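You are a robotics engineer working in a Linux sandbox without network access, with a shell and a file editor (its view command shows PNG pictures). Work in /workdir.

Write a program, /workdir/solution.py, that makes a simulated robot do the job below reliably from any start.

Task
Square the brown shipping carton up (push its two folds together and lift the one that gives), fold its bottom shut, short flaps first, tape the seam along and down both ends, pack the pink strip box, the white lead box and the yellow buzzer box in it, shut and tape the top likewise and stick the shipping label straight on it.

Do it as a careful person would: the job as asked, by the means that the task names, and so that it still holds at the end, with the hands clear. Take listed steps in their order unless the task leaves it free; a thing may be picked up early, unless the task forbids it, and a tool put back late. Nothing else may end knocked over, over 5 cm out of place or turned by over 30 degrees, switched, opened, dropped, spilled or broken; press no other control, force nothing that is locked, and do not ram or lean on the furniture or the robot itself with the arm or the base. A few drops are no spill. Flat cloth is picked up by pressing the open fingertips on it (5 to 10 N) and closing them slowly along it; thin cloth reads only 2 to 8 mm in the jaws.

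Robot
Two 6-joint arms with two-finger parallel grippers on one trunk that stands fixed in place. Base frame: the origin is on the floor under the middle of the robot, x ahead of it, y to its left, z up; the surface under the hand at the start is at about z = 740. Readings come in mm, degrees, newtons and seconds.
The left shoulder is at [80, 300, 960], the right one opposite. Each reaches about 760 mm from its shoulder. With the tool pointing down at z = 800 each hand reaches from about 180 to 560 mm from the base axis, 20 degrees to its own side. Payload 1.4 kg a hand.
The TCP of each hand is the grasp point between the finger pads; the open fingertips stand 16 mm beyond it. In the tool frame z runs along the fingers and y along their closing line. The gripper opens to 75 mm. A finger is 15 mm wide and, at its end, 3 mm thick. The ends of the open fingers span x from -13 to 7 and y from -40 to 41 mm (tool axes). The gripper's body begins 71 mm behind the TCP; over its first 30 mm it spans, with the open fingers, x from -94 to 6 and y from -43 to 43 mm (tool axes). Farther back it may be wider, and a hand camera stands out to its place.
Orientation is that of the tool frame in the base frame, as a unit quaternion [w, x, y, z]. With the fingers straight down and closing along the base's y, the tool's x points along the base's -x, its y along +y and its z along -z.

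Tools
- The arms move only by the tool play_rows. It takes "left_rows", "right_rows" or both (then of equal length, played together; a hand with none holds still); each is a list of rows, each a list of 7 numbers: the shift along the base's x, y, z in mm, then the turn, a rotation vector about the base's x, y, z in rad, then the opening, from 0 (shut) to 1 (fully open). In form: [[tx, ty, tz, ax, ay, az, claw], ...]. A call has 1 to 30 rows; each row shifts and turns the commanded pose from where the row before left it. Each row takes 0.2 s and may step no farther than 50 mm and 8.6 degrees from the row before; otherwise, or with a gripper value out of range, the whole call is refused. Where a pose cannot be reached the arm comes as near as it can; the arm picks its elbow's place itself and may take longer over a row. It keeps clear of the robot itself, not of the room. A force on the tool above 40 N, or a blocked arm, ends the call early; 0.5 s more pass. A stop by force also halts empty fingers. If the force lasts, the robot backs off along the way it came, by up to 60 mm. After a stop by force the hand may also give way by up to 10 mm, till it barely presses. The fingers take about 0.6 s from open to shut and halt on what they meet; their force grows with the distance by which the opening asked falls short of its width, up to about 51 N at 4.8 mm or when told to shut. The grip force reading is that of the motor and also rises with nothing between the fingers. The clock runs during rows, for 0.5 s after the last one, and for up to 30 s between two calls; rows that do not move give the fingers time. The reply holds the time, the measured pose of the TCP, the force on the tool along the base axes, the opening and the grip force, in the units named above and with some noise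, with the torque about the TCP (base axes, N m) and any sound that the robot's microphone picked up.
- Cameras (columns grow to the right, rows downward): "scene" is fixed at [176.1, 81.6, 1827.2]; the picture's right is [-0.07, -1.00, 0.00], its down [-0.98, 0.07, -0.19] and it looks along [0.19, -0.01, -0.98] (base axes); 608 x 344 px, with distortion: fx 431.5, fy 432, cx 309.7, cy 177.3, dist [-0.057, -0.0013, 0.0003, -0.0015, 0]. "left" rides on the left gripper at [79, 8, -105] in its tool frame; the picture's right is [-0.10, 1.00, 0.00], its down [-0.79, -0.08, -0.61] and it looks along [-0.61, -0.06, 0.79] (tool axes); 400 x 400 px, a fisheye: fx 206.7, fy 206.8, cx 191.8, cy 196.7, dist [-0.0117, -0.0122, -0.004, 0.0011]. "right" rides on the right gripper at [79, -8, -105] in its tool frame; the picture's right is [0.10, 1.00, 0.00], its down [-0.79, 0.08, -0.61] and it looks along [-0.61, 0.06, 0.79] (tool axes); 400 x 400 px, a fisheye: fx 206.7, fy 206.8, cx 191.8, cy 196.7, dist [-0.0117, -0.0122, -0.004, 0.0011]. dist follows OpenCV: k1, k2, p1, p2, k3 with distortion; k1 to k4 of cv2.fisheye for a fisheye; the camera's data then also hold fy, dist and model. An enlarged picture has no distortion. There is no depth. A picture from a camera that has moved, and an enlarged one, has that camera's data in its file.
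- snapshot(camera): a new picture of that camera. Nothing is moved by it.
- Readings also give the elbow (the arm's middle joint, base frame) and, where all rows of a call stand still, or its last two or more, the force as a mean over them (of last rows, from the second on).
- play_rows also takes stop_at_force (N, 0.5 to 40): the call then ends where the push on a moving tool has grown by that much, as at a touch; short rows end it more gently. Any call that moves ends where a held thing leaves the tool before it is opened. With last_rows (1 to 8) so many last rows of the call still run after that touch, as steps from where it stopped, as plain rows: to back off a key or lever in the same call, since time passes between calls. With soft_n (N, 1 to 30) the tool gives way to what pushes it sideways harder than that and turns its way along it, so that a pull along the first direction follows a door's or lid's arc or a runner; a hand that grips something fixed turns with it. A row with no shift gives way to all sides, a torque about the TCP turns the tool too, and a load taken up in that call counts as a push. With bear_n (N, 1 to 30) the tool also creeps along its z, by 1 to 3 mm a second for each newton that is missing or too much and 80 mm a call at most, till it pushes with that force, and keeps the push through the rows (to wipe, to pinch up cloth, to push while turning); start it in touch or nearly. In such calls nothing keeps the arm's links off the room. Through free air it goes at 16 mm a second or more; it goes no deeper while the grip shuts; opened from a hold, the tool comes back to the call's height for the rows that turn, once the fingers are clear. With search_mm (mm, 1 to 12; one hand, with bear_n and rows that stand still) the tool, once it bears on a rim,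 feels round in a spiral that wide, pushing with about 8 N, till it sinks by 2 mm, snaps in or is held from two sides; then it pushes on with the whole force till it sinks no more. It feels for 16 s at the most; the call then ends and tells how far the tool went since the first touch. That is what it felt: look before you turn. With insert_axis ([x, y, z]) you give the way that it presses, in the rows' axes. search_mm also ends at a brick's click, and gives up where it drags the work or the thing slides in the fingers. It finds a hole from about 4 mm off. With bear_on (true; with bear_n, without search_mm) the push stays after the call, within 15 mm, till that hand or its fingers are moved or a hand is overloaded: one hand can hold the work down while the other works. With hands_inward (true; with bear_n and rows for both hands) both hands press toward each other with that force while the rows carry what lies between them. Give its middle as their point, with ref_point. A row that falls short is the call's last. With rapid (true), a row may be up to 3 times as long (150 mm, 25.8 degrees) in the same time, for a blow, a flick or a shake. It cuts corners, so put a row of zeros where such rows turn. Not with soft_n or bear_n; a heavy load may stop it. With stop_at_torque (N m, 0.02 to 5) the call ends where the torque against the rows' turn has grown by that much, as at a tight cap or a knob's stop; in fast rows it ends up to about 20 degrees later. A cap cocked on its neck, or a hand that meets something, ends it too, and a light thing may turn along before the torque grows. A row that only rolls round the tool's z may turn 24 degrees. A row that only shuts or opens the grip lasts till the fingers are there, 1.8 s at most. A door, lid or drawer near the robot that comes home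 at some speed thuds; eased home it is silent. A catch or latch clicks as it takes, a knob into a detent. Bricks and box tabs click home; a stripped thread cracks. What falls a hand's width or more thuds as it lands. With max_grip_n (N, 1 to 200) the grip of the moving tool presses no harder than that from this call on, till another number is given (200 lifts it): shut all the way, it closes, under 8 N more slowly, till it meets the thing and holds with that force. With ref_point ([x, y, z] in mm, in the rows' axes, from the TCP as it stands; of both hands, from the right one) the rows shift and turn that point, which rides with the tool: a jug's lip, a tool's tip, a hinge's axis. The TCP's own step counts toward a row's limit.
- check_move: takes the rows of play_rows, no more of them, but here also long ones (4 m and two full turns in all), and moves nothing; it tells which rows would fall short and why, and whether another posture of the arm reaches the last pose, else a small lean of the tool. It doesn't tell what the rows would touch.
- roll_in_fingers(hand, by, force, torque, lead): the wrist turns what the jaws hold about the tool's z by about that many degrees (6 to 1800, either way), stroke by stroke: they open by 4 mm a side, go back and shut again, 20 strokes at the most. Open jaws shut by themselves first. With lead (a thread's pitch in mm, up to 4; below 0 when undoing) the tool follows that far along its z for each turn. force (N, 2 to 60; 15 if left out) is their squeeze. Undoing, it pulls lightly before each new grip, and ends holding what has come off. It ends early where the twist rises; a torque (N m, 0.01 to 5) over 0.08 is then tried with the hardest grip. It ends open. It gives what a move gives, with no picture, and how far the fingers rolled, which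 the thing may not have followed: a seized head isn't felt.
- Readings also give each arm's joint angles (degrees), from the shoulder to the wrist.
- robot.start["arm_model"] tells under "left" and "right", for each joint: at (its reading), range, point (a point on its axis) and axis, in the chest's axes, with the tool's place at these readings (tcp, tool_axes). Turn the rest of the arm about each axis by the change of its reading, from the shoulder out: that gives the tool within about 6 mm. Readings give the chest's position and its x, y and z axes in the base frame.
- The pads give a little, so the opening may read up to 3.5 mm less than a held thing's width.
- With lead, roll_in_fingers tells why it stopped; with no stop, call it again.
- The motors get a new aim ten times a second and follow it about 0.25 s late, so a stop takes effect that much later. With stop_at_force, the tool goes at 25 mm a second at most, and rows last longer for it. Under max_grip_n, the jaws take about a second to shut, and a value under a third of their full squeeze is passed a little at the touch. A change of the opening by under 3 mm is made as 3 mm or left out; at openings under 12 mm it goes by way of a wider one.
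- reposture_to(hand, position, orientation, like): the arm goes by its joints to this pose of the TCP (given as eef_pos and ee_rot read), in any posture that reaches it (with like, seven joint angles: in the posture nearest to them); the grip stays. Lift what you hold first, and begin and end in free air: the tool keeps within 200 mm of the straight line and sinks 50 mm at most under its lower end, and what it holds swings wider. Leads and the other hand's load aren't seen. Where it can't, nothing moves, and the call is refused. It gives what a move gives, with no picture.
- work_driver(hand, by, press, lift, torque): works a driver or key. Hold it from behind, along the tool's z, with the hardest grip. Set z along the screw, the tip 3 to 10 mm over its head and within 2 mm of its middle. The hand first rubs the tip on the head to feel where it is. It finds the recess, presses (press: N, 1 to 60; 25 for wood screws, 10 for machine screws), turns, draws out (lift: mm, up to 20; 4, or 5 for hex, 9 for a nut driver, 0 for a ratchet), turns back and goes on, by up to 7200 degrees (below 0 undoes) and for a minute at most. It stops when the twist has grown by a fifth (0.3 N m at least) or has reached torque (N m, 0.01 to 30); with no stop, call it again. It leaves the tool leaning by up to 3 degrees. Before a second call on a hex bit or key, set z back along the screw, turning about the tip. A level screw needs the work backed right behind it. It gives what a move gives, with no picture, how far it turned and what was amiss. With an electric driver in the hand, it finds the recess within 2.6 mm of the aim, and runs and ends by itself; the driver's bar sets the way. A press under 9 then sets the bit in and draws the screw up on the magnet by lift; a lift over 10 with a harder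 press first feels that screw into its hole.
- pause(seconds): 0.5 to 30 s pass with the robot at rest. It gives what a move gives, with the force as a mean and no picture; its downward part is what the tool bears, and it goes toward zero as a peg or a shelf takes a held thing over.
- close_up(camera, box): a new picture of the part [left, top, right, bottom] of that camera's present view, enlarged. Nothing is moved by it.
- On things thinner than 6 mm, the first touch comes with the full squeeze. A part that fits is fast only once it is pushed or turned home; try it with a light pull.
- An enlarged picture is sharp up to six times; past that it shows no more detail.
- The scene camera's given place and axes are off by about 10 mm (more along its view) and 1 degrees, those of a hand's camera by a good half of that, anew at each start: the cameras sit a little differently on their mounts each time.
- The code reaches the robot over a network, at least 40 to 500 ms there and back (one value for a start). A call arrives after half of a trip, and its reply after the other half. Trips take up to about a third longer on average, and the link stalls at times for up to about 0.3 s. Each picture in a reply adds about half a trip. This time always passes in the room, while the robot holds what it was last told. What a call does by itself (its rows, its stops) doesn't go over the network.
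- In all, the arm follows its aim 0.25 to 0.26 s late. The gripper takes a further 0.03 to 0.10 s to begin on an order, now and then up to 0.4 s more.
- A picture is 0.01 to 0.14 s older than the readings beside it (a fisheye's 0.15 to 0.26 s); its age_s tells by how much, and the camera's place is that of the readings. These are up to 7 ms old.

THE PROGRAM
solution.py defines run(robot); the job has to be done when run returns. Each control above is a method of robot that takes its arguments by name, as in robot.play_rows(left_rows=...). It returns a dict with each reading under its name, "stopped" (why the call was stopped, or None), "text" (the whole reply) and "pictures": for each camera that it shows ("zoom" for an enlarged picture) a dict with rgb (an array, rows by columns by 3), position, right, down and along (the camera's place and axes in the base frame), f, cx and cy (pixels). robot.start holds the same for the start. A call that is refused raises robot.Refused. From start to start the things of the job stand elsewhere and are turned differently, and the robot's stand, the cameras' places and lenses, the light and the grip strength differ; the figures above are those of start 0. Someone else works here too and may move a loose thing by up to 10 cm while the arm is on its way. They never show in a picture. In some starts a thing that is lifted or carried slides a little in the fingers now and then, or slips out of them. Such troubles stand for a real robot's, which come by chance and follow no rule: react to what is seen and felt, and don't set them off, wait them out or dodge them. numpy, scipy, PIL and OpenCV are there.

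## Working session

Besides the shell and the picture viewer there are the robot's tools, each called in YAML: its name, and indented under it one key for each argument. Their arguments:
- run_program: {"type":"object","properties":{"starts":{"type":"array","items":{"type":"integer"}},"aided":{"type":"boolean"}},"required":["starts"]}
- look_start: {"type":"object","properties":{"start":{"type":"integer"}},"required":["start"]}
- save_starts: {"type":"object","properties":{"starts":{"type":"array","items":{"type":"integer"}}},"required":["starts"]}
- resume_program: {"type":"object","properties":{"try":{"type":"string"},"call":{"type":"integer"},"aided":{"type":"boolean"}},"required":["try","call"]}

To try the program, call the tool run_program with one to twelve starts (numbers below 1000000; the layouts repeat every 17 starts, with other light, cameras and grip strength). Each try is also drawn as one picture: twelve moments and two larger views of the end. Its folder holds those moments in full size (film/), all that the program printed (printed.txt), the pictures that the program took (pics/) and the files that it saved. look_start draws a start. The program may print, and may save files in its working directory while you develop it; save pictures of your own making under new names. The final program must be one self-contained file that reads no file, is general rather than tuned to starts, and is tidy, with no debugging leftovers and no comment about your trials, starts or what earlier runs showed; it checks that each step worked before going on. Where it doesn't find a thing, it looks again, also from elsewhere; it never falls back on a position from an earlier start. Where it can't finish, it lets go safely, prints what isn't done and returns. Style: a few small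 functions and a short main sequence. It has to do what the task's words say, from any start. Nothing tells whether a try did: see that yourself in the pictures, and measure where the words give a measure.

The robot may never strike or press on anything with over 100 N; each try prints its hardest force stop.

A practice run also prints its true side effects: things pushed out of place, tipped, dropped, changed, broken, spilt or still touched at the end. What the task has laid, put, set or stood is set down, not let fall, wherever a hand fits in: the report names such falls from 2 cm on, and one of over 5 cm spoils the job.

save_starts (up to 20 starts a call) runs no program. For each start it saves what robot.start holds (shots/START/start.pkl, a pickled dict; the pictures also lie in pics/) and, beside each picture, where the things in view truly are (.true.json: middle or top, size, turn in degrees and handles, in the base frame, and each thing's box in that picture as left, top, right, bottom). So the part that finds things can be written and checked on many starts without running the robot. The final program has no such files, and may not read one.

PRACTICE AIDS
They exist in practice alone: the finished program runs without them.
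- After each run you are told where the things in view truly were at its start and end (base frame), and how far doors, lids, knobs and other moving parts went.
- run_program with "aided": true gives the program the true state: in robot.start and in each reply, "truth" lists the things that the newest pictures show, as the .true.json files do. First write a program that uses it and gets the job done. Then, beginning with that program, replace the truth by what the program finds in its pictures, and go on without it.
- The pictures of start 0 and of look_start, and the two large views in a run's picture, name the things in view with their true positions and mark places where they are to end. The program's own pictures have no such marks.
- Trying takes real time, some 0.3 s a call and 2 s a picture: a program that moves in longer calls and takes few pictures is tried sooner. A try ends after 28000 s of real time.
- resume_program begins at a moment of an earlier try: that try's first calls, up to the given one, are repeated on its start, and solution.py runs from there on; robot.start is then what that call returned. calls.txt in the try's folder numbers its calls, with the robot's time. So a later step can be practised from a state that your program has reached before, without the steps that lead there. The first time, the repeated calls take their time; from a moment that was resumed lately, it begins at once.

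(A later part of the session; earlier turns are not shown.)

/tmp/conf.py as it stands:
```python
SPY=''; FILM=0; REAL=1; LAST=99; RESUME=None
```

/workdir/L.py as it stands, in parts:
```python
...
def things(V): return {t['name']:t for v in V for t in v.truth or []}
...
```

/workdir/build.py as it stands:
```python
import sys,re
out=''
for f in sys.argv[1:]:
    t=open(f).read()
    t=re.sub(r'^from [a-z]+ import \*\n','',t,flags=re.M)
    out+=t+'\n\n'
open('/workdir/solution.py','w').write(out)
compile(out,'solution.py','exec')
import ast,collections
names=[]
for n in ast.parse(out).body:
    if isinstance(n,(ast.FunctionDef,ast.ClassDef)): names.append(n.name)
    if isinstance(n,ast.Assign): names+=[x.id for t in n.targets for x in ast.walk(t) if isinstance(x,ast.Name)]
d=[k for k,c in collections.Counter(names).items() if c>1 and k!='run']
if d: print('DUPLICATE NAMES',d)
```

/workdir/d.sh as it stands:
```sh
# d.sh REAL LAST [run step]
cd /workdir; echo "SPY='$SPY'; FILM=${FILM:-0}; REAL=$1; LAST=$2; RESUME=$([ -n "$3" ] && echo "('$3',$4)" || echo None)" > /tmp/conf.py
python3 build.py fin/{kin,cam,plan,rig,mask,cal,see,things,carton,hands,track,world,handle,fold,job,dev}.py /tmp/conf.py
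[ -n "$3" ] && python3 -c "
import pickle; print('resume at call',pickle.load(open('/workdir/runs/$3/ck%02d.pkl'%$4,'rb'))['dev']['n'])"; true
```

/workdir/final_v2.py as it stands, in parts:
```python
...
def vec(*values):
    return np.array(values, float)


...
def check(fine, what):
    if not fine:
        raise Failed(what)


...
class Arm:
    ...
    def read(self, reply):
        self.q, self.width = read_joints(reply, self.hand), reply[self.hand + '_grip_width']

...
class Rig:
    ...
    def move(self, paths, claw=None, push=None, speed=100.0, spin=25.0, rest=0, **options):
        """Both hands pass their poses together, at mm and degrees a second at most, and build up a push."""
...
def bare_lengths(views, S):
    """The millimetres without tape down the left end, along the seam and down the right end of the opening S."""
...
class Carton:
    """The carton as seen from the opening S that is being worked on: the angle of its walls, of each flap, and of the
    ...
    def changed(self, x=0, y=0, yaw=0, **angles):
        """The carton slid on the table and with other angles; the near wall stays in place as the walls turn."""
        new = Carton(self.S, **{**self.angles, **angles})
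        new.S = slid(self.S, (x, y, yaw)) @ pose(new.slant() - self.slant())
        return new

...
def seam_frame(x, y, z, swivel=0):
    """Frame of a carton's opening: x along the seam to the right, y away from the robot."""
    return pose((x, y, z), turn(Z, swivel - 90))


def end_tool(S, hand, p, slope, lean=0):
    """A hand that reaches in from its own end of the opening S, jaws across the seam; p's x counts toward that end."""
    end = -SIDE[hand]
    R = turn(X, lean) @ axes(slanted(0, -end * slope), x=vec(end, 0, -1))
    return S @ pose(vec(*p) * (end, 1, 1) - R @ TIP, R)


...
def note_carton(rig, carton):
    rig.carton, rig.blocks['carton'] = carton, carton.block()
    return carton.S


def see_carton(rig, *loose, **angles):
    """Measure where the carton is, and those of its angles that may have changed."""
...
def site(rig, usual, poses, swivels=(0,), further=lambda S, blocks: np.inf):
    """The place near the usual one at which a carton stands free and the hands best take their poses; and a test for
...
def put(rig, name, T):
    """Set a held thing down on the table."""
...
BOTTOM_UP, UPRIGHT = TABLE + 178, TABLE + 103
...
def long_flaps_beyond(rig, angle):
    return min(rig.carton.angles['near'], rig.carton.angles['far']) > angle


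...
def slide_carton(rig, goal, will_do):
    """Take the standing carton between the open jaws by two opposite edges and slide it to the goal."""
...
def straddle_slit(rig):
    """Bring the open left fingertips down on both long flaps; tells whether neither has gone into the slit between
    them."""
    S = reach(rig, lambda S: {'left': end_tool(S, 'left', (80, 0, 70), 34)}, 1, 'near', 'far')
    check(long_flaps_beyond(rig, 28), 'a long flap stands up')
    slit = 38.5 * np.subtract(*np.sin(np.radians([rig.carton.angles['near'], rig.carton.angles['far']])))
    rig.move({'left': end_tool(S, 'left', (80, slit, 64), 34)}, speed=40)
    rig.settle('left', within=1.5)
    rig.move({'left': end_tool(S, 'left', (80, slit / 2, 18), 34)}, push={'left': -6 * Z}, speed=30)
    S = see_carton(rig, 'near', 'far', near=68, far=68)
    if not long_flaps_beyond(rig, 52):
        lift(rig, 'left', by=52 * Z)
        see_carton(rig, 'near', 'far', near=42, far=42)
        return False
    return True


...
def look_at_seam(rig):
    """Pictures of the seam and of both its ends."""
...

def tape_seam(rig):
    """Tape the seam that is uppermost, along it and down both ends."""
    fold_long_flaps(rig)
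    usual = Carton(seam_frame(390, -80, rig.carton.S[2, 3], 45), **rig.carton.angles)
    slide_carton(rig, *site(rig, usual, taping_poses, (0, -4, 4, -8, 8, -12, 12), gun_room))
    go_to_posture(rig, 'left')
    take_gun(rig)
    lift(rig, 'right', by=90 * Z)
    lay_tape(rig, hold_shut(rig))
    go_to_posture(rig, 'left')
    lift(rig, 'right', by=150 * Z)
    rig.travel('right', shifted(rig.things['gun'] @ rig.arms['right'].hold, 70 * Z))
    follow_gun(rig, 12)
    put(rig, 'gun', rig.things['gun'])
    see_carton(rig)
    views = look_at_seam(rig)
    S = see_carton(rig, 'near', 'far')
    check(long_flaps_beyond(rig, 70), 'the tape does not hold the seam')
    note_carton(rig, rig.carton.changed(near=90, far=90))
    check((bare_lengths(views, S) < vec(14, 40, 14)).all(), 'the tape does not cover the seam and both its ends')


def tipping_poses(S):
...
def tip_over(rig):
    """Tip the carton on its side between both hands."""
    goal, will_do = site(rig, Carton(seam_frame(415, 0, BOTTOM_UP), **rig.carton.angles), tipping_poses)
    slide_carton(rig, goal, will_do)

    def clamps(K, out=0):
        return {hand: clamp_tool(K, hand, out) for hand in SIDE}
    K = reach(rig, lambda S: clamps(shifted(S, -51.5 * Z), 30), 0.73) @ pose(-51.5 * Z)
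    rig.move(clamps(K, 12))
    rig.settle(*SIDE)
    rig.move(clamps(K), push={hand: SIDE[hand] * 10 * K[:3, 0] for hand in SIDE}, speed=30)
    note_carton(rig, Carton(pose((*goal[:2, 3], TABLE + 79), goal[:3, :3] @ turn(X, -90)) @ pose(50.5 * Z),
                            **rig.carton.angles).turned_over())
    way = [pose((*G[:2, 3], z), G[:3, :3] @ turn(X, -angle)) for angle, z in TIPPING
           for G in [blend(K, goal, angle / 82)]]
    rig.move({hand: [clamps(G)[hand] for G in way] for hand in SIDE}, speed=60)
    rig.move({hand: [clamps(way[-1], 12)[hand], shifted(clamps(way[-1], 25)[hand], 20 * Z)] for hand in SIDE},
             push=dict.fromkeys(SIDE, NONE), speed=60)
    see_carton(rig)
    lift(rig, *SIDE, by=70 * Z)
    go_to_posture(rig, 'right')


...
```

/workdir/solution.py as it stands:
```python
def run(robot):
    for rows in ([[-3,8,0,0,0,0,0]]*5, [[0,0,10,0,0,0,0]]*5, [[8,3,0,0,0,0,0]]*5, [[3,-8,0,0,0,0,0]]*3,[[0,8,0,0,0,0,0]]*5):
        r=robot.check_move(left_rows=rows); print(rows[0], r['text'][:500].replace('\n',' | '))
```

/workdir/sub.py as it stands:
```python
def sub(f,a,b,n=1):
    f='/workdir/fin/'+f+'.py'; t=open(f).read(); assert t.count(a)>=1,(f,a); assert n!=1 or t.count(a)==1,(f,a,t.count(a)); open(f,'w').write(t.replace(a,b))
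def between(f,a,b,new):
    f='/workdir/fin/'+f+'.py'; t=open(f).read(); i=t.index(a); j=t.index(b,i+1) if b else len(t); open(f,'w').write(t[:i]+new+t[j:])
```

```bash
cd /workdir && cat fin/world.py && cat fin/fold.py
```

```text
from hands import *
from cal import *
from track import *

PARK = (12, -18, 105, 65, 0, 0)
LOOKS = [(15, 12, 163, -62, -64, -85), (-61, 25, 145, -74, 38, -85), (-25, 51, 45, 62, -22, -107), (-64, 22, 72, 76, 36, -89),
         (-36, 17, 99, 49, -1, -27), (-14, 16, 100, 39, 0, 0), (-61, 54, 58, 75, 41, -16), (-28, 39, 46, 72, 8, 88),
         (-58, 26, 69, 77, 10, 103), (-64, -2, 160, -52, 44, 72), (5, 15, 158, -73, -58, 92), (21, -15, 135, 29, -60, 107),
         (9, -1, 120, 46, 1, 17)]
SIGHTS = [(740, 100, 880), (740, -100, 880), (390, 30, 745), (560, -380, 800), (450, 300, 770)]
UNKNOWN_ROOM = {'things': (pose((0, 0, TABLE)), (2000, 2000, 78)), 'wall': (pose((0, 990, 1000)), (2000, 500, 1000)),
                'leaflet': (pose((510, 0, TABLE), turn(Y, 30)) @ pose((200, 0, 150)), (200, 420, 170))}
BULK = {'flat': ((0, 0, 0), FLAT), 'gun': ((0, 0, 0), vec(307, 125, 58)), 'label': ((13, 0, -38), vec(142, 118, 78)),
        **{name: ((0, 0, 0), size) for name, size in BOXES.items()}}
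NONE = np.zeros(3)
FAIR_FIT = 0.06


def go_to_posture(rig, hand, q=PARK):
    side = SIDE[hand]
    rig.travel(hand, chain(hand, vec(*q) * (side, 1, 1, 1, side, side))[0], 1, speed=220, spin=40)


def close_up(rig, point, radius):
    """The scene camera's enlarged picture of a place, in a list that is empty if it does not see the place."""
    middle, size = rig.scene.project(point), vec(*rig.scene.rgb.shape[1::-1])
    half = size / size[1] * radius * scale_at(rig.scene, point)
    low, high = (middle - half).clip(0, size), (middle + half).clip(0, size)
    return [rig.look('scene', np.r_[low, high])] if (high - low > half).all() else []


def glance(rig, point, radius=190):
    """Pictures of a place from all the cameras that face it, except those of hands that are bent by pressing."""
    views = close_up(rig, point, radius)
    for hand, arm in rig.arms.items():
        sight = apply(inv(arm.at()), point) - (79, 0, -105)
        if unit(sight) @ (-0.61, 0, 0.79) > 0.5 and np.linalg.norm(sight) < 560 and np.linalg.norm(arm.push) < 10 and not arm.adrift:
            views.append(rig.look(hand))
    return views


def in_plain_sight(rig, place):
    """The share of a place's surroundings that the arms do not hide from the scene camera."""
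    eye = rig.scene.T[:3, 3]
    sights = units(lattice(pose(place), (110, 110), 44).reshape(-1, 3) - eye)
    spheres = np.vstack([whole_arm(hand, arm.aim, arm.width) for hand, arm in rig.arms.items()])
    return (np.linalg.norm(np.cross(spheres[:, None, :3] - eye, sights), axis=2) > spheres[:, 3:] + 15).all(0).mean()


def look_round(rig):
    """Pictures by both hands from many postures, and by the scene camera whenever the arms uncover more of a place."""
    views, seen = [], dict.fromkeys(SIGHTS, -1.0)
    for hand in SIDE:
        for q in [PARK] + LOOKS:
            go_to_posture(rig, hand, q)
            views += [rig.look(hand)] if q != PARK else []
            for place in SIGHTS:
                share = in_plain_sight(rig, vec(*place))
                if share > seen[place] + 0.3:
                    seen[place] = share
                    views += close_up(rig, vec(*place), 150)
        go_to_posture(rig, hand)
    return views


def remember(rig, name, T):
    shift, size = BULK[name]
    rig.things[name], rig.blocks[name] = T, (T @ pose(shift), size / 2)
    return T


def free_hands(rig):
    return [hand for hand, arm in rig.arms.items() if not arm.held and not arm.push.any() and (arm.claw > 0 or arm.width < 1)]


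def bring_camera(rig, hand, point, facing=Z):
    """Bring a hand's camera to where it sees a place that faces this way; tells whether it could."""
    def viewpoint(way):
        sight = slanted(*way[:2])
        R = axes(sight, x=turn(sight, way[2]) @ -Z) @ turn(Y, 18)
        return pose(point - way[3] * sight - R @ (79, 0, -105), R)

    def worth(way):
        easy = ease(rig, hand, [viewpoint(way)], solid(rig), 75)
        return easy if easy < 0 else min(easy, room(balls(hand, joints_for(hand, viewpoint(way))[0], 75)) + 6)
    room, ways = rig.room(hand), itertools.product(range(-180, 180, 20), (15, 35, 50, 62), (0, -40, 40, -80, 80), (230, 280, 340))
    way, value = choose(ways, lambda w: 25 * (1 + slanted(*w[:2]) @ facing) + 0.02 * w[3], worth)
    log('camera', hand, way, '%.0f %.2f' % (value, -slanted(*way[:2]) @ facing))  #D
    if value > 0:
        rig.travel(hand, viewpoint(way), 1)
    return value > 0


def look_over_table(rig):
    """Pictures of the whole table, by the free hands in turn, from high up."""
    for hand in free_hands(rig):
        go_to_posture(rig, hand)
    views = [rig.look('scene')]
    for hand in free_hands(rig):
        for x, y in ((330, 400), (520, 380), (500, 150), (340, 100)):
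            if bring_camera(rig, hand, vec(x, SIDE[hand] * y, TABLE + 150)):
                views.append(rig.look(hand))
        go_to_posture(rig, hand)
    return views


def searches(rig, near, radius):
    """Pictures for finding a thing, ever more thoroughly, each with the pose round which to search."""
    if near is not None:
        yield glance(rig, near[:3, 3], radius), near
        for hand in sorted(free_hands(rig), key=lambda hand: gap(rig.arms[hand].aim, near)[0])[:1]:
            bring_camera(rig, hand, near[:3, 3])
            yield glance(rig, near[:3, 3], radius + 110), near
    views = look_over_table(rig)
    yield views, near
    yield views, None


def locate(rig, name):
    """Look at a thing again; if it is not where it was, look for it from elsewhere."""
    for views, near in searches(rig, rig.things.get(name), 200 if name in ('flat', 'gun') else 130):
        T = FINDERS[name](rig, views, near)
        noted(rig, name, views, T)  #D
        if T is not None:
            return remember(rig, name, T)
    raise Failed('cannot find the ' + name)


def survey(rig):
    """Look round with all cameras, calibrate the robot by what they see, and find the room and the things."""
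    rig.blocks = dict(UNKNOWN_ROOM)
    for hand in SIDE:
        go_to_posture(rig, hand)
    rig.scene = rig.look('scene')
    views = [rig.scene] + look_round(rig)
    marks = calibrate(rig, [view for view in views if view.camera == 'scene' or np.abs(view.arms[view.camera].strain()).max() < 1.5])
    for arm in rig.arms.values():
        arm.aim = arm.at()
    rig.edge, rig.wall = find_table(views)
    rig.blocks = {'wall': (pose((0, rig.wall + 500, 1000)), (2000, 500, 1000)), 'leaflet': find_leaflet(marks)}
    for name, find in FINDERS.items():
        T = find(rig, views, None)
        if T is not None:
            remember(rig, name, T)
    align(rig, views, dict(rig.things))  #D
    for name in FINDERS.keys() - rig.things.keys():
        locate(rig, name)
    rig.last_seen = flat_carton(rig.things.pop('flat'))
    note_carton(rig, rig.last_seen)
    del rig.blocks['flat']


def note_carton(rig, carton):
    rig.carton, rig.blocks['carton'] = carton, carton.block()
    return carton.S


def see_carton(rig, *loose, **angles):
    """Measure where the carton is, and those of its angles that may have changed."""
    guess = rig.carton.changed(**angles)
    note_carton(rig, guess)
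    views = glance(rig, guess.block()[0][:3, 3])
    carton, fit = track(views, guess, loose)
    tracked(rig, views, guess, loose, carton, fit)  #D
    if (gap(carton.S, guess.S) < vec(8, 3)).all():
        fit += 0.2
    if fit <= FAIR_FIT and len(views) > 1:
        carton, fit = track(views[:1], guess, loose)
        tracked(rig, views[:1], guess, loose, carton, fit)  #D
        fit -= 0.2
    check(fit > FAIR_FIT, 'the carton is not as it should be')
    rig.last_seen = carton
    return note_carton(rig, carton)


def find_carton(rig):
    """Search for the carton, which may be as it was last seen, as it was meant to be, or flat."""
    for views, near in searches(rig, rig.carton.block()[0], 260):
        flat = find_flat(rig, views, None) if near is None and rig.last_seen.lies() else None
        guesses = [rig.carton, rig.last_seen] if flat is None else [flat_carton(flat)]
        loose = [('walls',) if guess.lies() else FLAPS + ('walls',) * (guess.angles['other'] == 0) for guess in guesses]
        carton, fit = max((track(views, *way) for way in zip(guesses, loose)), key=lambda found: found[1])
        tracked(rig, views, guesses[0], loose[0], carton, fit)  #D
        if fit > 2 * FAIR_FIT:
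            rig.last_seen = carton
            return note_carton(rig, carton)
    raise Failed('cannot find the carton')


def solid(rig, *skip):
    return FIXED + [block for name, block in rig.blocks.items() if name not in skip]


def ease(rig, hand, poses, blocks, width=30, held=()):
    """The least of the degrees that the joints keep from their ends and of the millimetres that the hand keeps from blocks."""
    least = np.inf
    for T in poses:
        least = min(least, rig.arms[hand].comfort(T))
        if least > -5:
            spheres = balls(hand, joints_for(hand, T)[0], width, held)
            least = min(least, clearance(spheres, blocks[1:]) + 6, clearance(spheres[4:], blocks[:1]) + 6)
    return least


def choose(options, cost, worth, enough=10):
    """The option whose worth, counted up to what is enough, most exceeds its cost; and that worth."""
    best = (-np.inf, None, None)
    for option in sorted(options, key=cost):
        if enough - cost(option) <= best[0]:
            break
        value = min(enough, worth(option))
        best = max(best, (value - cost(option), option, value), key=lambda b: b[0])
    return best[1:]


def site(rig, usual, poses, swivels=(0,), further=lambda S, blocks: np.inf):
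    """The place near the usual one at which a carton stands free and the hands best take their poses; and a test for places that will do."""
    blocks = solid(rig, 'carton', *BOXES)

    def worth(S):
        rim = np.vstack([a + (np.roll(a, 1, 0) - a) * s for a in Carton(S, **usual.angles).corners() for s in (0, 0.5)])
        room = min(clearance(np.c_[rim, np.zeros(len(rim))], blocks[1:]) - 4, rim[:, 0].mean() - rig.edge - 70, further(S, blocks))
        room = room if usual.lies() else min(room, rim[:, 0].min() - rig.edge + 38)
        return room if room < -15 else min(room, *(ease(rig, hand, own, blocks) for hand, own in poses(S).items()))
    changes = itertools.product(range(-80, 61, 10), range(-80, 61, 20), swivels)
    change, value = choose(changes, lambda c: 0.05 * np.linalg.norm(vec(*c) * (1, 1, 2)), lambda c: worth(slid(usual.S, c)))
    log('site', change, 'worth %.0f' % value)  #D
    goal = slid(usual.S, change)
    return goal, lambda S: (gap(S, goal) < vec(9, 3)).all() or (gap(S, goal) < vec(32, 9)).all() and worth(S) > value - 6


def reach(rig, poses, claw, *loose):
    """Bring the hands to their poses near the carton; they follow if it turns out to have moved."""
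    for _ in range(4):
        S = rig.carton.S
        for hand, T in poses(S).items():
            rig.travel(hand, T, claw[hand] if isinstance(claw, dict) else claw)
        rig.settle(*poses(S))
        if (gap(S, see_carton(rig, *loose)) < vec(14, 7)).all():
            return rig.carton.S
    raise Failed('the carton does not stay in place')


def reach_thing(rig, hand, name, hover, claw):
    """Bring a hand to its pose near a thing and look again; gives the thing's pose, or None if it has moved."""
    T = rig.things[name]
    rig.travel(hand, T @ hover, claw)
    rig.settle(hand)
    seen = locate(rig, name)
    if name in BOXES and seen[:3, 0] @ T[:3, 0] < 0:
        seen = remember(rig, name, slid(seen, (0, 0, 180)))
    if (gap(T, seen) < vec(14, 10)).all():
        if gap(rig.arms[hand].aim, T @ hover)[0] > 5:
            rig.travel(hand, T @ hover, claw)
        return seen


def lift(rig, *hands, by=45 * Z):
    """Take hands off their work; one that is far out leans as it rises, so that it stays within reach."""
    def raised(arm, lean):
        T = shifted(arm.aim, by)
        return about(T[:3, 3], np.cross(T[:3, 3] - arm_base(arm.hand), Z), lean * by[2]) @ T
    leans = {hand: choose((0, 0.07, 0.14, 0.2), lambda lean: 15 * lean, lambda lean: rig.arms[hand].comfort(raised(rig.arms[hand], lean)), 5)[0] for hand in hands}
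    rig.relax(*hands)
    rig.move({hand: raised(rig.arms[hand], leans[hand]) for hand in hands}, push=dict.fromkeys(hands, NONE))


def arrived(rig, hand):
    """Whether a hand that went down got to its aim, rather than onto something."""
    arm = rig.arms[hand]
    off = arm.at()[:3, 3] - arm.aim[:3, 3]
    log('    arrived', off)  #D
    return off[2] < 7 and np.hypot(*off[:2]) < 9
from handle import *

BOTTOM_UP, UPRIGHT = TABLE + 178, TABLE + 103


def lip_hover(S):
    return lip_tool(S, 8, -28) @ pose((16, 0, -12))


def squaring_poses(S):
    carton = Carton(S, walls=2)
    folds, square = fold_tools(under(carton), 0, 13, (10, 14)), carton.changed(walls=87).S @ pose(-50 * X)
    return {'left': [folds['left'], lip_hover(square), lip_hover(square @ pose(-18 * X)), lip_tool(square, 22)], 'right': [folds['right'], shifted(folds['right'], -18 * X)]}


def pressing_tools(F, spots, up=0):
    """Both hands on their spots on the flat carton whose middle is F."""
    places = {hand: apply(F, spot + up * Z) for hand, spot in spots.items()}
    return {hand: natural(hand, p, np.interp(np.linalg.norm(p - arm_base(hand)), (480, 600), (5, 24))) for hand, p in places.items()}


def draw_flat(rig):
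    """Press on the flat carton with both hands and draw it to where it can be squared up."""
    S, will_do = site(rig, flat_carton(seam_frame(400, -35, TABLE, 5)), squaring_poses, (0, -3, 7, -7, 14))
    goal = S @ inv(FLAT_OPENING)
    for _ in range(6):
        T, rise = flat_middle(rig.carton), 150 * np.sin(np.radians(rig.carton.angles['walls']))
        if will_do(T @ FLAT_OPENING):
            return
        far, angle = gap(T, goal)
        step = blend(T, goal, min(1, 45 / max(angle, 1)))
        across = turn(Z, azimuth_of(step[:3, :3] @ T[0, :3]) / -2) @ Y
        outward = np.clip(295 - T[0, 3] + 95 * abs(across[0]), 0, 60)
        spots = {hand: apply(inv(T), T[:3, 3] + SIDE[hand] * 95 * across + outward * X) + 4.5 * Z for hand in SIDE}
        reach(rig, lambda S: pressing_tools(flat_middle(rig.carton), spots, 50 + rise), 0, 'walls')
        T = flat_middle(rig.carton)
        rig.move(pressing_tools(T, spots, 10))
        rig.settle(*SIDE)
        rig.move(pressing_tools(T, spots), push=dict.fromkeys(SIDE, -6 * Z), speed=15)
        note_carton(rig, flat_carton(step))
        for s in np.r_[np.linspace(0.15, 1, 3 + int(far / 50)), 1]:
            goals = pressing_tools(pose(blend(T, step, s)[:3, 3], blend(T, step, s * s)[:3, :3]), spots)
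            ahead = {hand: (apply(P, TIP) - apply(rig.arms[hand].at(), TIP)) * (1, 1, 0) for hand, P in goals.items()}
            pushes = {hand: 3.5 * way / max(8, np.linalg.norm(way)) - 6 * Z for hand, way in ahead.items()}
            rig.firm({hand: [P] for hand, P in goals.items()}, pushes, dict.fromkeys(SIDE, Z), speed=60)
< truncated lines 319-391 >
...lap and stand it on the goal, while the other hand may leave it."""
    left = rig.arms['left']
    reach(rig, lambda S: {'left': lip_hover(far_wall_frame(rig.carton) @ pose(along * X))}, 0.8, *(['walls'] if leaving else []))
    check(rig.carton.angles['walls'] > 60, 'the carton has fallen flat again')
    S = far_wall_frame(rig.carton) @ pose(along * X)
    pivot = apply(S, (0, -79, -103 if rig.carton.angles['other'] else -178))

    def tilted(angle, off):
        edge = apply(S, (0, 77, 77))
        return shifted(lip_tool(S, off), apply(about(pivot, S[:3, 0], -angle), edge) - edge)
    rig.move({'left': [shifted(lip_tool(S, 10, 0), -12 * S[:3, 0]), lip_tool(S, 22)]}, speed=50)
    rig.settle('left')
    rig.move({'left': tilted(1, 11)}, {'left': 26 / 75}, speed=60)
    rig.move({'left': [tilted(8, 6), tilted(16, 2), tilted(24, 0)], **leaving}, {'left': 0}, dict.fromkeys(leaving, NONE), speed=160)
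    check(caught_flap(rig, 'left'), 'the flap was not caught')
    note_carton(rig, by_far_wall(goal, **{**rig.carton.angles, **({'walls': 40} if leaving else {})}))
    if leaving:
        rig.move({'right': shifted(rig.arms['right'].aim, 90 * S[:3, 0] + 40 * S[:3, 2] - 20 * Z), 'left': shifted(left.aim, 25 * Z)})
    first, last = left.aim, hang_tool(goal @ pose(along * X))
    rig.move({'left': [shifted(blend(first, last, s), (46 * np.sin(np.pi * s) + 24 * s) * Z) for s in np.linspace(0, 1, 7)[1:]]})
    rig.settle('left')
    rig.grip({'left': 0}, max_grip_n=3)
    rig.move({'left': last}, speed=25)
    rig.settle('left', tries=2)
    rig.grip({'left': 0}, max_grip_n=200)
    status(rig, 'stood', ['left'])  #D


def standing_site(rig):
    def poses(S):
        return {'left': [hang_tool(S @ pose(-50 * X)), flap_tool(S, 69)], 'right': [end_tool(S, 'right', (70, 81, 97), 42)]}
    return site(rig, Carton(seam_frame(385, -40, BOTTOM_UP)), poses)[0]


def erect(rig):
    """Square the flat carton and stand it on its top flaps."""
    if rig.carton.lies():
        clear_site(rig)
        square_up(rig)
        holding, u = rig.arms['right'].aim, rig.carton.S[:3, 0]
        stand_up(rig, standing_site(rig), -50, {'right': [shifted(holding, 30 * u + 40 * Z), shifted(holding, 70 * u + 50 * Z)]})
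        see_carton(rig, 'walls')


def hand_over(rig):
    """The right hand takes the standing carton by its far flap, and the left one leaves it."""
    left, right = rig.arms['left'], rig.arms['right']
    reach(rig, lambda S: {'right': end_tool(far_wall_frame(rig.carton), 'right', (70, 81, 97), 42)}, 0.5, 'walls')
    S = far_wall_frame(rig.carton)
    rig.move({'right': end_tool(S, 'right', (40, 81, 46), 42)}, speed=60)
    rig.settle('right')
    rig.move({'right': end_tool(S, 'right', (40, 77, 46), 42)}, {'right': 0}, rest=3)
    check(caught_flap(rig, 'right'), 'the carton was not handed over')
    if left.least_width:
        rig.grip({'left': 40 / 75})
        rig.move({'left': [shifted(left.aim, S[:3, :3] @ by) for by in ((-35, 0, 40), (-80, -15, 55), (-130, -40, 55))], 'right': right.aim}, push={'left': NONE, 'right': -2 * Z})
    see_carton(rig, 'walls')


def overbend(rig, angle):
    """Bend the corners of the held carton past square, so that they stay open."""
    S, walls = far_wall_frame(rig.carton), rig.carton.angles['walls']
    rig.travel('left', wall_tool(S, walls, 60, 40), 1)
    rig.move({'left': wall_tool(S, walls, 35), 'right': rig.arms['right'].aim}, push={'right': -2 * Z})
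    rig.settle('left')
    rig.move({'left': [wall_tool(S, a) for a in np.linspace(walls, angle, 12)]}, push={'left': 3 * S[:3, 0]}, speed=60)
    rig.move({'left': end_tool(S, 'left', (185, -28, 10), 48)}, push={'left': NONE}, speed=70)
    note_carton(rig, by_far_wall(S, walls=88))
    rig.corners_bent = True


def carry_carton(rig, hand, goal, *loose):
    """Move the standing carton by the far flap, which is in this hand."""
    S = far_wall_frame(rig.carton)
    held = inv(S) @ rig.arms[hand].aim
    note_carton(rig, by_far_wall(goal, **rig.carton.angles))
    rig.firm({hand: [blend(S, goal, s) @ held for s in (0.3, 0.6, 1, 1)]}, speed=60)
    rig.relax(hand)
    return see_carton(rig, *loose)


def draw_far_wall(rig):
    """Shift the held far wall till the carton is square, pressing it down so that the near one stays put."""
    square = rig.carton.changed(walls=91)
    by = (far_wall_frame(square) - far_wall_frame(rig.carton))[:3, 3]
    rig.move({'right': rig.arms['right'].aim}, push={'right': -3.5 * Z})
    rig.move({'right': shifted(rig.arms['right'].aim, by)}, speed=30)
    rig.settle('right', tries=1)
    note_carton(rig, square)
    see_carton(rig, 'walls')


def true_walls(rig):
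    """Square the held carton, since a short flap jams on a long one if the walls are askew."""
    enough = 84 if rig.carton.angles['left'] < 20 else 76
    for angle in (122, 128, 132, 134):
        if gap(far_wall_frame(rig.carton), standing_site(rig))[0] > 45:
            carry_carton(rig, 'right', standing_site(rig), 'walls')
        if rig.corners_bent and rig.carton.angles['walls'] > enough:
            break
        overbend(rig, angle)
        see_carton(rig, 'walls')
    if rig.carton.angles['walls'] > 97:
        draw_far_wall(rig)
    check(72 < rig.carton.angles['walls'] < 100, 'the carton does not stay square')


def fold_short_flaps(rig, hands, aside=0):
    """Each hand pushes the short flap at its end in and down into the opening; tells whether they stay there."""
    reach(rig, lambda S: {hand: shifted(short_tool(far_wall_frame(rig.carton), hand, 0, aside), 12 * Z) for hand in hands}, 0, 'walls', *hands)
    S = far_wall_frame(rig.carton)
    way = {hand: [short_tool(S, hand, k, aside) for k in range(7)] for hand in hands}
    push = {hand: [S[:3, :3] @ turn(Y, SIDE[hand] * a) @ (SIDE[hand] * f, 0, 0) for f, a in ((4, 0), (5, 10), (4, 35), (3, 65), (3, 90), (3, 105))] for hand in hands}
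    rig.move({hand: way[hand][0] for hand in hands})
    rig.settle(*hands)
    rig.move({hand: way[hand][1:4] for hand in hands}, push={hand: push[hand][:3] for hand in hands}, speed=22)
    short_by = max(-SIDE[hand] * apply(inv(S) @ rig.arms[hand].at(), TIP)[0] for hand in hands) - 70
    log('    short by %.0f' % short_by)  #D
    if short_by < 15:
        rig.move({hand: way[hand][4:] for hand in hands}, push={hand: push[hand][3:] for hand in hands}, speed=30)
        status(rig, 'short', hands)  #D
    away = ((75, 0, 25), (150, 10, 70)) if short_by < 15 else ((150, 30, 60),)
    rig.move({hand: [end_tool(S, hand, p, 42) for p in away] for hand in hands}, push=dict.fromkeys(hands, NONE), speed=70)
    if short_by < 15:
        note_carton(rig, Carton(S, **{**rig.carton.angles, 'walls': 90, **dict.fromkeys(hands, 62)}))
    see_carton(rig, 'walls', *hands)
    return min(rig.carton.angles[hand] for hand in hands) > 42


def take_far_flap(rig):
    """Take the far flap with the left hand, leaning it out a little unless it is folded already."""
    for _ in range(3):
        if rig.arms['left'].least_width:
            return
        angle = rig.carton.angles['far'] if rig.carton.angles['far'] > 18 else -2
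        S = reach(rig, lambda S: {'left': flap_tool(S, angle, 66, 140)}, 0.75, 'far')
        rig.move({'left': flap_tool(S, angle)}, speed=60)
        rig.settle('left')
        rig.grip({'left': 0})
        if not caught_flap(rig, 'left'):
            rig.move({'left': flap_tool(S, angle, 66, 140)}, {'left': 0.75})
    check(rig.arms['left'].least_width, 'the long flap was not caught')


def fold_held_flap(rig, hand):
    """Fold the short flap at a hand's end; it is pushed near the far corner unless the push is also to square the walls."""
    for aside in (18, 10, 22, 2):
        if hand == 'left':
            true_walls(rig)
            aside = min(aside, np.interp(rig.carton.angles['walls'], (74, 88), (-12, 22)))
        if fold_short_flaps(rig, [hand], aside) and rig.carton.angles[hand] > 50:
            return
    check(rig.carton.angles[hand] > 42, 'a short flap did not fold')


def fold_bottom_short_flaps(rig):
    """One hand holds the carton by its far flap while the other folds the short flap at its end."""
    if rig.carton.angles['left'] < 42:
        hand_over(rig)
        fold_held_flap(rig, 'left')
    take_far_flap(rig)
    if rig.arms['right'].least_width:
        rig.grip({'right': 0.8})
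        rig.move({'right': [end_tool(rig.carton.S, 'right', p[:3], 42, p[3]) for p in ((70, 77, 80, 5), (120, 68, 92, 12), (160, 45, 85, 15))]}, push={'right': NONE})
    fold_held_flap(rig, 'right')


def fold_top_short_flaps(rig):
    check(any(fold_short_flaps(rig, SIDE) for _ in range(2)), 'a short flap did not fold')


def long_flap_poses(S):
    return {'left': [flap_tool(S, 0, 70, 155), flap_tool(S, 69), flap_tool(S, 66, 62, 150)],
            'right': [bridge_tool(S, (-62, -43, 2)), bridge_tool(S, (-72, -43, 65), 27), near_tool(S, -14, 60)]}


def press_short_flaps(rig, S, lean, force):
    """Press the left short flap level and then the right one, while the far flap leans out so that it does not pinch them; tells whether they went down."""
    right, start = rig.arms['right'], min(rig.carton.angles['left'], 62)

    def on_flap(angle):
        return vec(-112, -43, 3) + turn(Y, angle) @ (0, 0, 52)
    over = max(60, 77 * np.cos(np.radians(start)) + 16)
    rig.move({'right': [bridge_tool(S, (-25, -43, over + 8), 36), bridge_tool(S, (*on_flap(start)[:2], over), 27)], 'left': flap_tool(S, lean)}, push={'right': NONE})
    rig.settle('right')
    angles = np.linspace(start, 88, 4)
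    rig.move({'right': [bridge_tool(S, on_flap(a), 27) for a in angles]}, push={'right': [S[:3, :3] @ turn(Y, a) @ (force, 0, 0) for a in angles]}, speed=40)
    status(rig, 'tip', ['right'])  #D
    rig.move({'right': bridge_tool(S, (-62, -43, 2))}, push={'right': -force * Z}, speed=40, spin=18)
    status(rig, 'bridge', ['right'])  #D
    above = right.at()[2, 3] - right.aim[2, 3]
    if above < -17:
        rig.move({'right': bridge_tool(S, (-22, -43, 12))}, push={'right': NONE})
    return -17 <= above < 11


def fold_far_flap(rig):
    """Fold the far flap, which is in the left hand, while the right one keeps the short flaps down."""
    S = rig.carton.S
    goal, will_do = site(rig, Carton(seam_frame(405, -55, S[2, 3]), **rig.carton.angles), long_flap_poses, (0, -5, -10))
    if not will_do(S):
        S = carry_carton(rig, 'left', goal)
    if rig.carton.angles['far'] < 30:
        S = reach(rig, lambda S: {'right': bridge_tool(S, (20, -34, 100))}, 0)
        check(any(press_short_flaps(rig, S, *way) for way in ((-4, 4), (-11, 7), (-16, 10))), 'the short flaps do not go down')
        rig.move({'left': [flap_tool(S, angle) for angle in (14, 27, 40)]}, push={'left': NONE}, spin=14)
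        rig.move({'right': [bridge_tool(S, (-50, -44, 40)), bridge_tool(S, (20, -44, 100))]}, push={'right': NONE})
    rig.move({'left': [flap_tool(S, angle) for angle in (52, 62, 69)]}, spin=14)
    status(rig, 'far', ['left'])  #D
    note_carton(rig, rig.carton.changed(far=68, left=89, right=89))


def push_near_flap(rig):
    """Push the near flap round its crease, as hard as it needs, while the left hand holds against it."""
    left, right = rig.arms['left'], rig.arms['right']
    S = reach(rig, lambda S: {'right': shifted(near_tool(S, -14, 60), 40 * Z)}, 1, 'far', 'near')
    check(rig.carton.angles['far'] > 45, 'the far long flap did not fold')
    rig.move({'right': near_tool(S, -14, 60)})
    rig.settle('right')
    rig.move({'right': near_tool(S, 0, 60)}, speed=40)
    held, angle, force = inv(left.at()) @ S, 0, 6
    left.point = apply(held, (-20, 25, 19))
    for _ in range(14):
        across, down = force * np.cos(np.radians(angle)), force * np.sin(np.radians(angle)) + 1.5
        rig.move({'right': near_tool(S, angle + 8, 60), 'left': left.aim}, push={'right': across * S[:3, 1] - down * Z, 'left': (2 - across) * S[:3, 1]}, speed=40)
        tip = apply(inv(left.at() @ held) @ right.at(), TIP) + 39 * Y
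        reached = np.degrees(np.arctan2(tip[1] + 5, tip[2]))
        log('    near', '%.0f %.0f' % (reached, force), tip)  #D
        angle, force = max(angle, reached), np.clip(force + 0.25 * (angle + 7 - reached), 4, 12)
        if angle > 52:
            break
    rig.move({'left': left.aim, 'right': near_tool(S, 62, 52)}, push={'left': NONE, 'right': -8 * Z}, speed=40)
    left.point = TIP
    check(angle > 33, 'the near long flap did not fold')
    return see_carton(rig, 'far', near=65)


def long_flaps_beyond(rig, angle):
    return min(rig.carton.angles['near'], rig.carton.angles['far']) > angle


def fold_long_flaps(rig):
    """Fold the far flap over the short ones, push the near one after it and crease both."""
    if not long_flaps_beyond(rig, 34):
        take_far_flap(rig)
        fold_far_flap(rig)
        S = push_near_flap(rig)
        rig.move({'right': near_tool(S, 76, 46)}, push={'right': -13 * Z}, speed=30, rest=2)
        tiplog(rig, 'right', S, 'near down')  #D
        rig.grip({'left': 16 / 75})
        rig.move({'left': [flap_tool(S, 68, 58, 112), flap_tool(S, 66, 62, 150)]}, speed=40)
        rig.move({'right': near_tool(S, 90, 42)}, push={'right': -22 * Z}, speed=30, rest=3)
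        tiplog(rig, 'right', S, 'creased')  #D
        rig.move({'right': [end_tool(S, 'right', p, 34) for p in ((0, 0, 40), (40, 0, 85))]}, push={'right': NONE})
        see_carton(rig, 'far', 'near', near=46, far=46)
        check(all(34 < rig.carton.angles[flap] < 70 for flap in ('near', 'far')), 'the long flaps did not fold')


def slide_carton(rig, goal, will_do):
    """Take the standing carton between the open jaws by two opposite edges and slide it to the goal."""
    def corners(S, out=0, up=0):
        return {hand: shifted(corner_tool(S, hand, out, shy), up * Z) for hand in SIDE}

    def squeeze(S):
        return {hand: SIDE[hand] * 6 * S[:3, :3] @ unit((114, -79, 0)) for hand in SIDE}
    for _ in range(4):
        if will_do(rig.carton.S):
            return
        shy = choose((0, 0.5, 1), lambda s: 6 * s, lambda s: ease(rig, 'right', [corner_tool(S, 'right', 42, s) for S in (rig.carton.S, goal)], FIXED, 56))[0]
        log('shy', shy)  #D
        S = reach(rig, lambda S: corners(S, 42, 15), 0.75)
        rig.move(corners(S, 16))
        rig.settle(*SIDE)
        rig.move(corners(S), push=squeeze(S), speed=30)
        way = [blend(S, goal, s) for s in np.linspace(0, 1, 7)[1:]]
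        note_carton(rig, Carton(goal, **rig.carton.angles))
        rig.move({hand: [corners(G)[hand] for G in way] for hand in SIDE}, push={hand: [squeeze(G)[hand] for G in way] for hand in SIDE}, speed=60)
        rig.settle(*SIDE, within=3, tries=2)
        status(rig, 'slid')  #D
        rig.move({hand: [corners(goal, 16)[hand], corners(goal, 42, 15)[hand]] for hand in SIDE}, push=dict.fromkeys(SIDE, NONE), speed=60)
        see_carton(rig)
    check((gap(rig.carton.S, goal) < vec(35, 10)).all(), 'the carton could not be slid into place')
```

```bash
cd /workdir && cp final_v2.py solution.py && python3 - <<'E'
from sub import *
sub('job',"""    put(rig, 'gun', rig.things['gun'])
    see_carton(rig)
    views = look_at_seam(rig)
    S = see_carton(rig, 'near', 'far')
    check(long_flaps_beyond(rig, 70), 'the tape does not hold the seam')
    note_carton(rig, rig.carton.changed(near=90, far=90))
    log('    bare', bare_lengths(views, S))  #D
    check((bare_lengths(views, S) < vec(14, 40, 14)).all(), 'the tape does not cover the seam and both its ends')
""","""    put(rig, 'gun', rig.things['gun'])
    check_tape(rig)
""")
sub('job',"""def tape_seam(rig):
""","""def set_straight(rig):
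    \"\"\"Slide the carton to where both hands reach its ends.\"\"\"
    goal, will_do = site(rig, Carton(seam_frame(415, 0, rig.carton.S[2, 3]), **rig.carton.angles), tipping_poses)
    slide_carton(rig, goal, will_do)
    return goal


def check_tape(rig):
    \"\"\"See that the tape holds the flaps and covers the seam and both its ends.\"\"\"
    see_carton(rig)
    set_straight(rig)
    views = look_at_seam(rig)
    S = see_carton(rig, 'near', 'far')
    check(long_flaps_beyond(rig, 70), 'the tape does not hold the seam')
    note_carton(rig, rig.carton.changed(near=90, far=90))
    log('    bare', bare_lengths(views, S))  #D
    check((bare_lengths(views, S) < vec(14, 40, 14)).all(), 'the tape does not cover the seam and both its ends')


def tape_seam(rig):
""")
sub('job',"""    goal, will_do = site(rig, Carton(seam_frame(415, 0, BOTTOM_UP), **rig.carton.angles), tipping_poses)
    slide_carton(rig, goal, will_do)

    def clamps""","""    goal = set_straight(rig)

    def clamps""")
sub('job',"""    rig.move({'left': end_tool(S, 'left', (80, slit / 2, 18), 34)}, push={'left': -6 * Z}, speed=30)
    S = see_carton(rig, 'near', 'far', near=68, far=68)
""","""    least = min(rig.carton.angles['near'], rig.carton.angles['far'])
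    rig.move({'left': end_tool(S, 'left', (80, slit / 2, np.interp(least, (60, 85), (18, 4))), 34)}, push={'left': -6 * Z}, speed=30)
    S = see_carton(rig, 'near', 'far', near=max(68, least), far=max(68, least))
""")
E
grep -n "def bare_lengths" -A26 fin/*.py | cut -c1-220; grep -n "def put_gun_back" -A22 fin/*.py | cut -c1-220; bash d.sh 1 99; python3 -c "import ast;ast.parse(open('solution.py').read())"
```

```text
fin/things.py:118:def bare_lengths(views, S):
fin/things.py-119-    """The millimetres without tape down the left end, along the seam and down the right end of the opening S."""
fin/things.py-120-    faces = [(S @ pose((-114, 0, -20), turn(Y, -90)), 14), (S @ pose(3 * Z), 102), (S @ pose((114, 0, -20), turn(Y, 90)), 14)]
fin/things.py-121-    lengths = []
fin/things.py-122-    for F, half in faces:
fin/things.py-123-        contrast = np.array([tape_contrast(view, F, half) for view in views])
fin/things.py-124-        near = np.isfinite(contrast[[view.camera != 'scene' for view in views]]).any(0)
fin/things.py-125-        lengths.append(4 * (near & ~(contrast > 11).any(0)).sum())
fin/things.py-126-    return lengths
fin/things.py-127-
fin/things.py-128-
fin/things.py-129-def label_on(views, S):
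fin/things.py-130-    """The label's pose in the frame S of the carton's top, or None."""
fin/things.py-131-    grid = lattice(pose(S[:3, 3] + 3 * Z), (190, 190), 3)
fin/things.py-132-    top = (np.abs(apply(inv(S), grid)[..., :2]) < (125, 90)).all(-1)
fin/things.py-133-    T, score = best_place(grid, [(overhead(views, {'white': 1}, grid) * top, oblong(LABEL, 12), 85)], range(0, 180, 3))
fin/things.py-134-    log('    label on top %.2f' % score)  #D
fin/things.py-135-    return inv(S) @ T if score > 0.3 else None
fin/things.py-136-
fin/things.py-137-
fin/things.py-138-def label_skew(view, S):
fin/things.py-139-    """Degrees by which the far corner of a label that lies on the top S is turned from the seam; 0 if no corner shows."""
fin/things.py-140-    paper = resample(view, colours(view)['grey'] / np.float32(255), lattice(S @ pose((-40, -52, 3)), (32, 23), 0.7))
fin/things.py-141-    across, along = np.gradient(cv2.GaussianBlur(paper, (0, 0), 2))
fin/things.py-142-    strength = along ** 2 + across ** 2
fin/things.py-143-    edges = (strength * np.exp(4j * np.arctan2(across, along))).sum()
fin/things.py-144-    log('    skew %.1f clear %.2f strong %.1f' % (np.degrees(np.angle(edges)) / 4, abs(edges) / strength.sum(), abs(edges)))  #D
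fin/handle.py:235:def put_gun_back(rig):
fin/handle.py-236-    for _ in range(5):
fin/handle.py-237-        if rig.gun_home is None or (gap(rig.things['gun'], rig.gun_home) < vec(20, 10)).all():
fin/handle.py-238-            del rig.things['gun']
fin/handle.py-239-            return
fin/handle.py-240-        shift_gun(rig, rig.gun_home, turning_grip(rig, rig.gun_home, rig.things['gun']))
fin/handle.py-241-    raise Failed('the tape gun is not back in its place')
```

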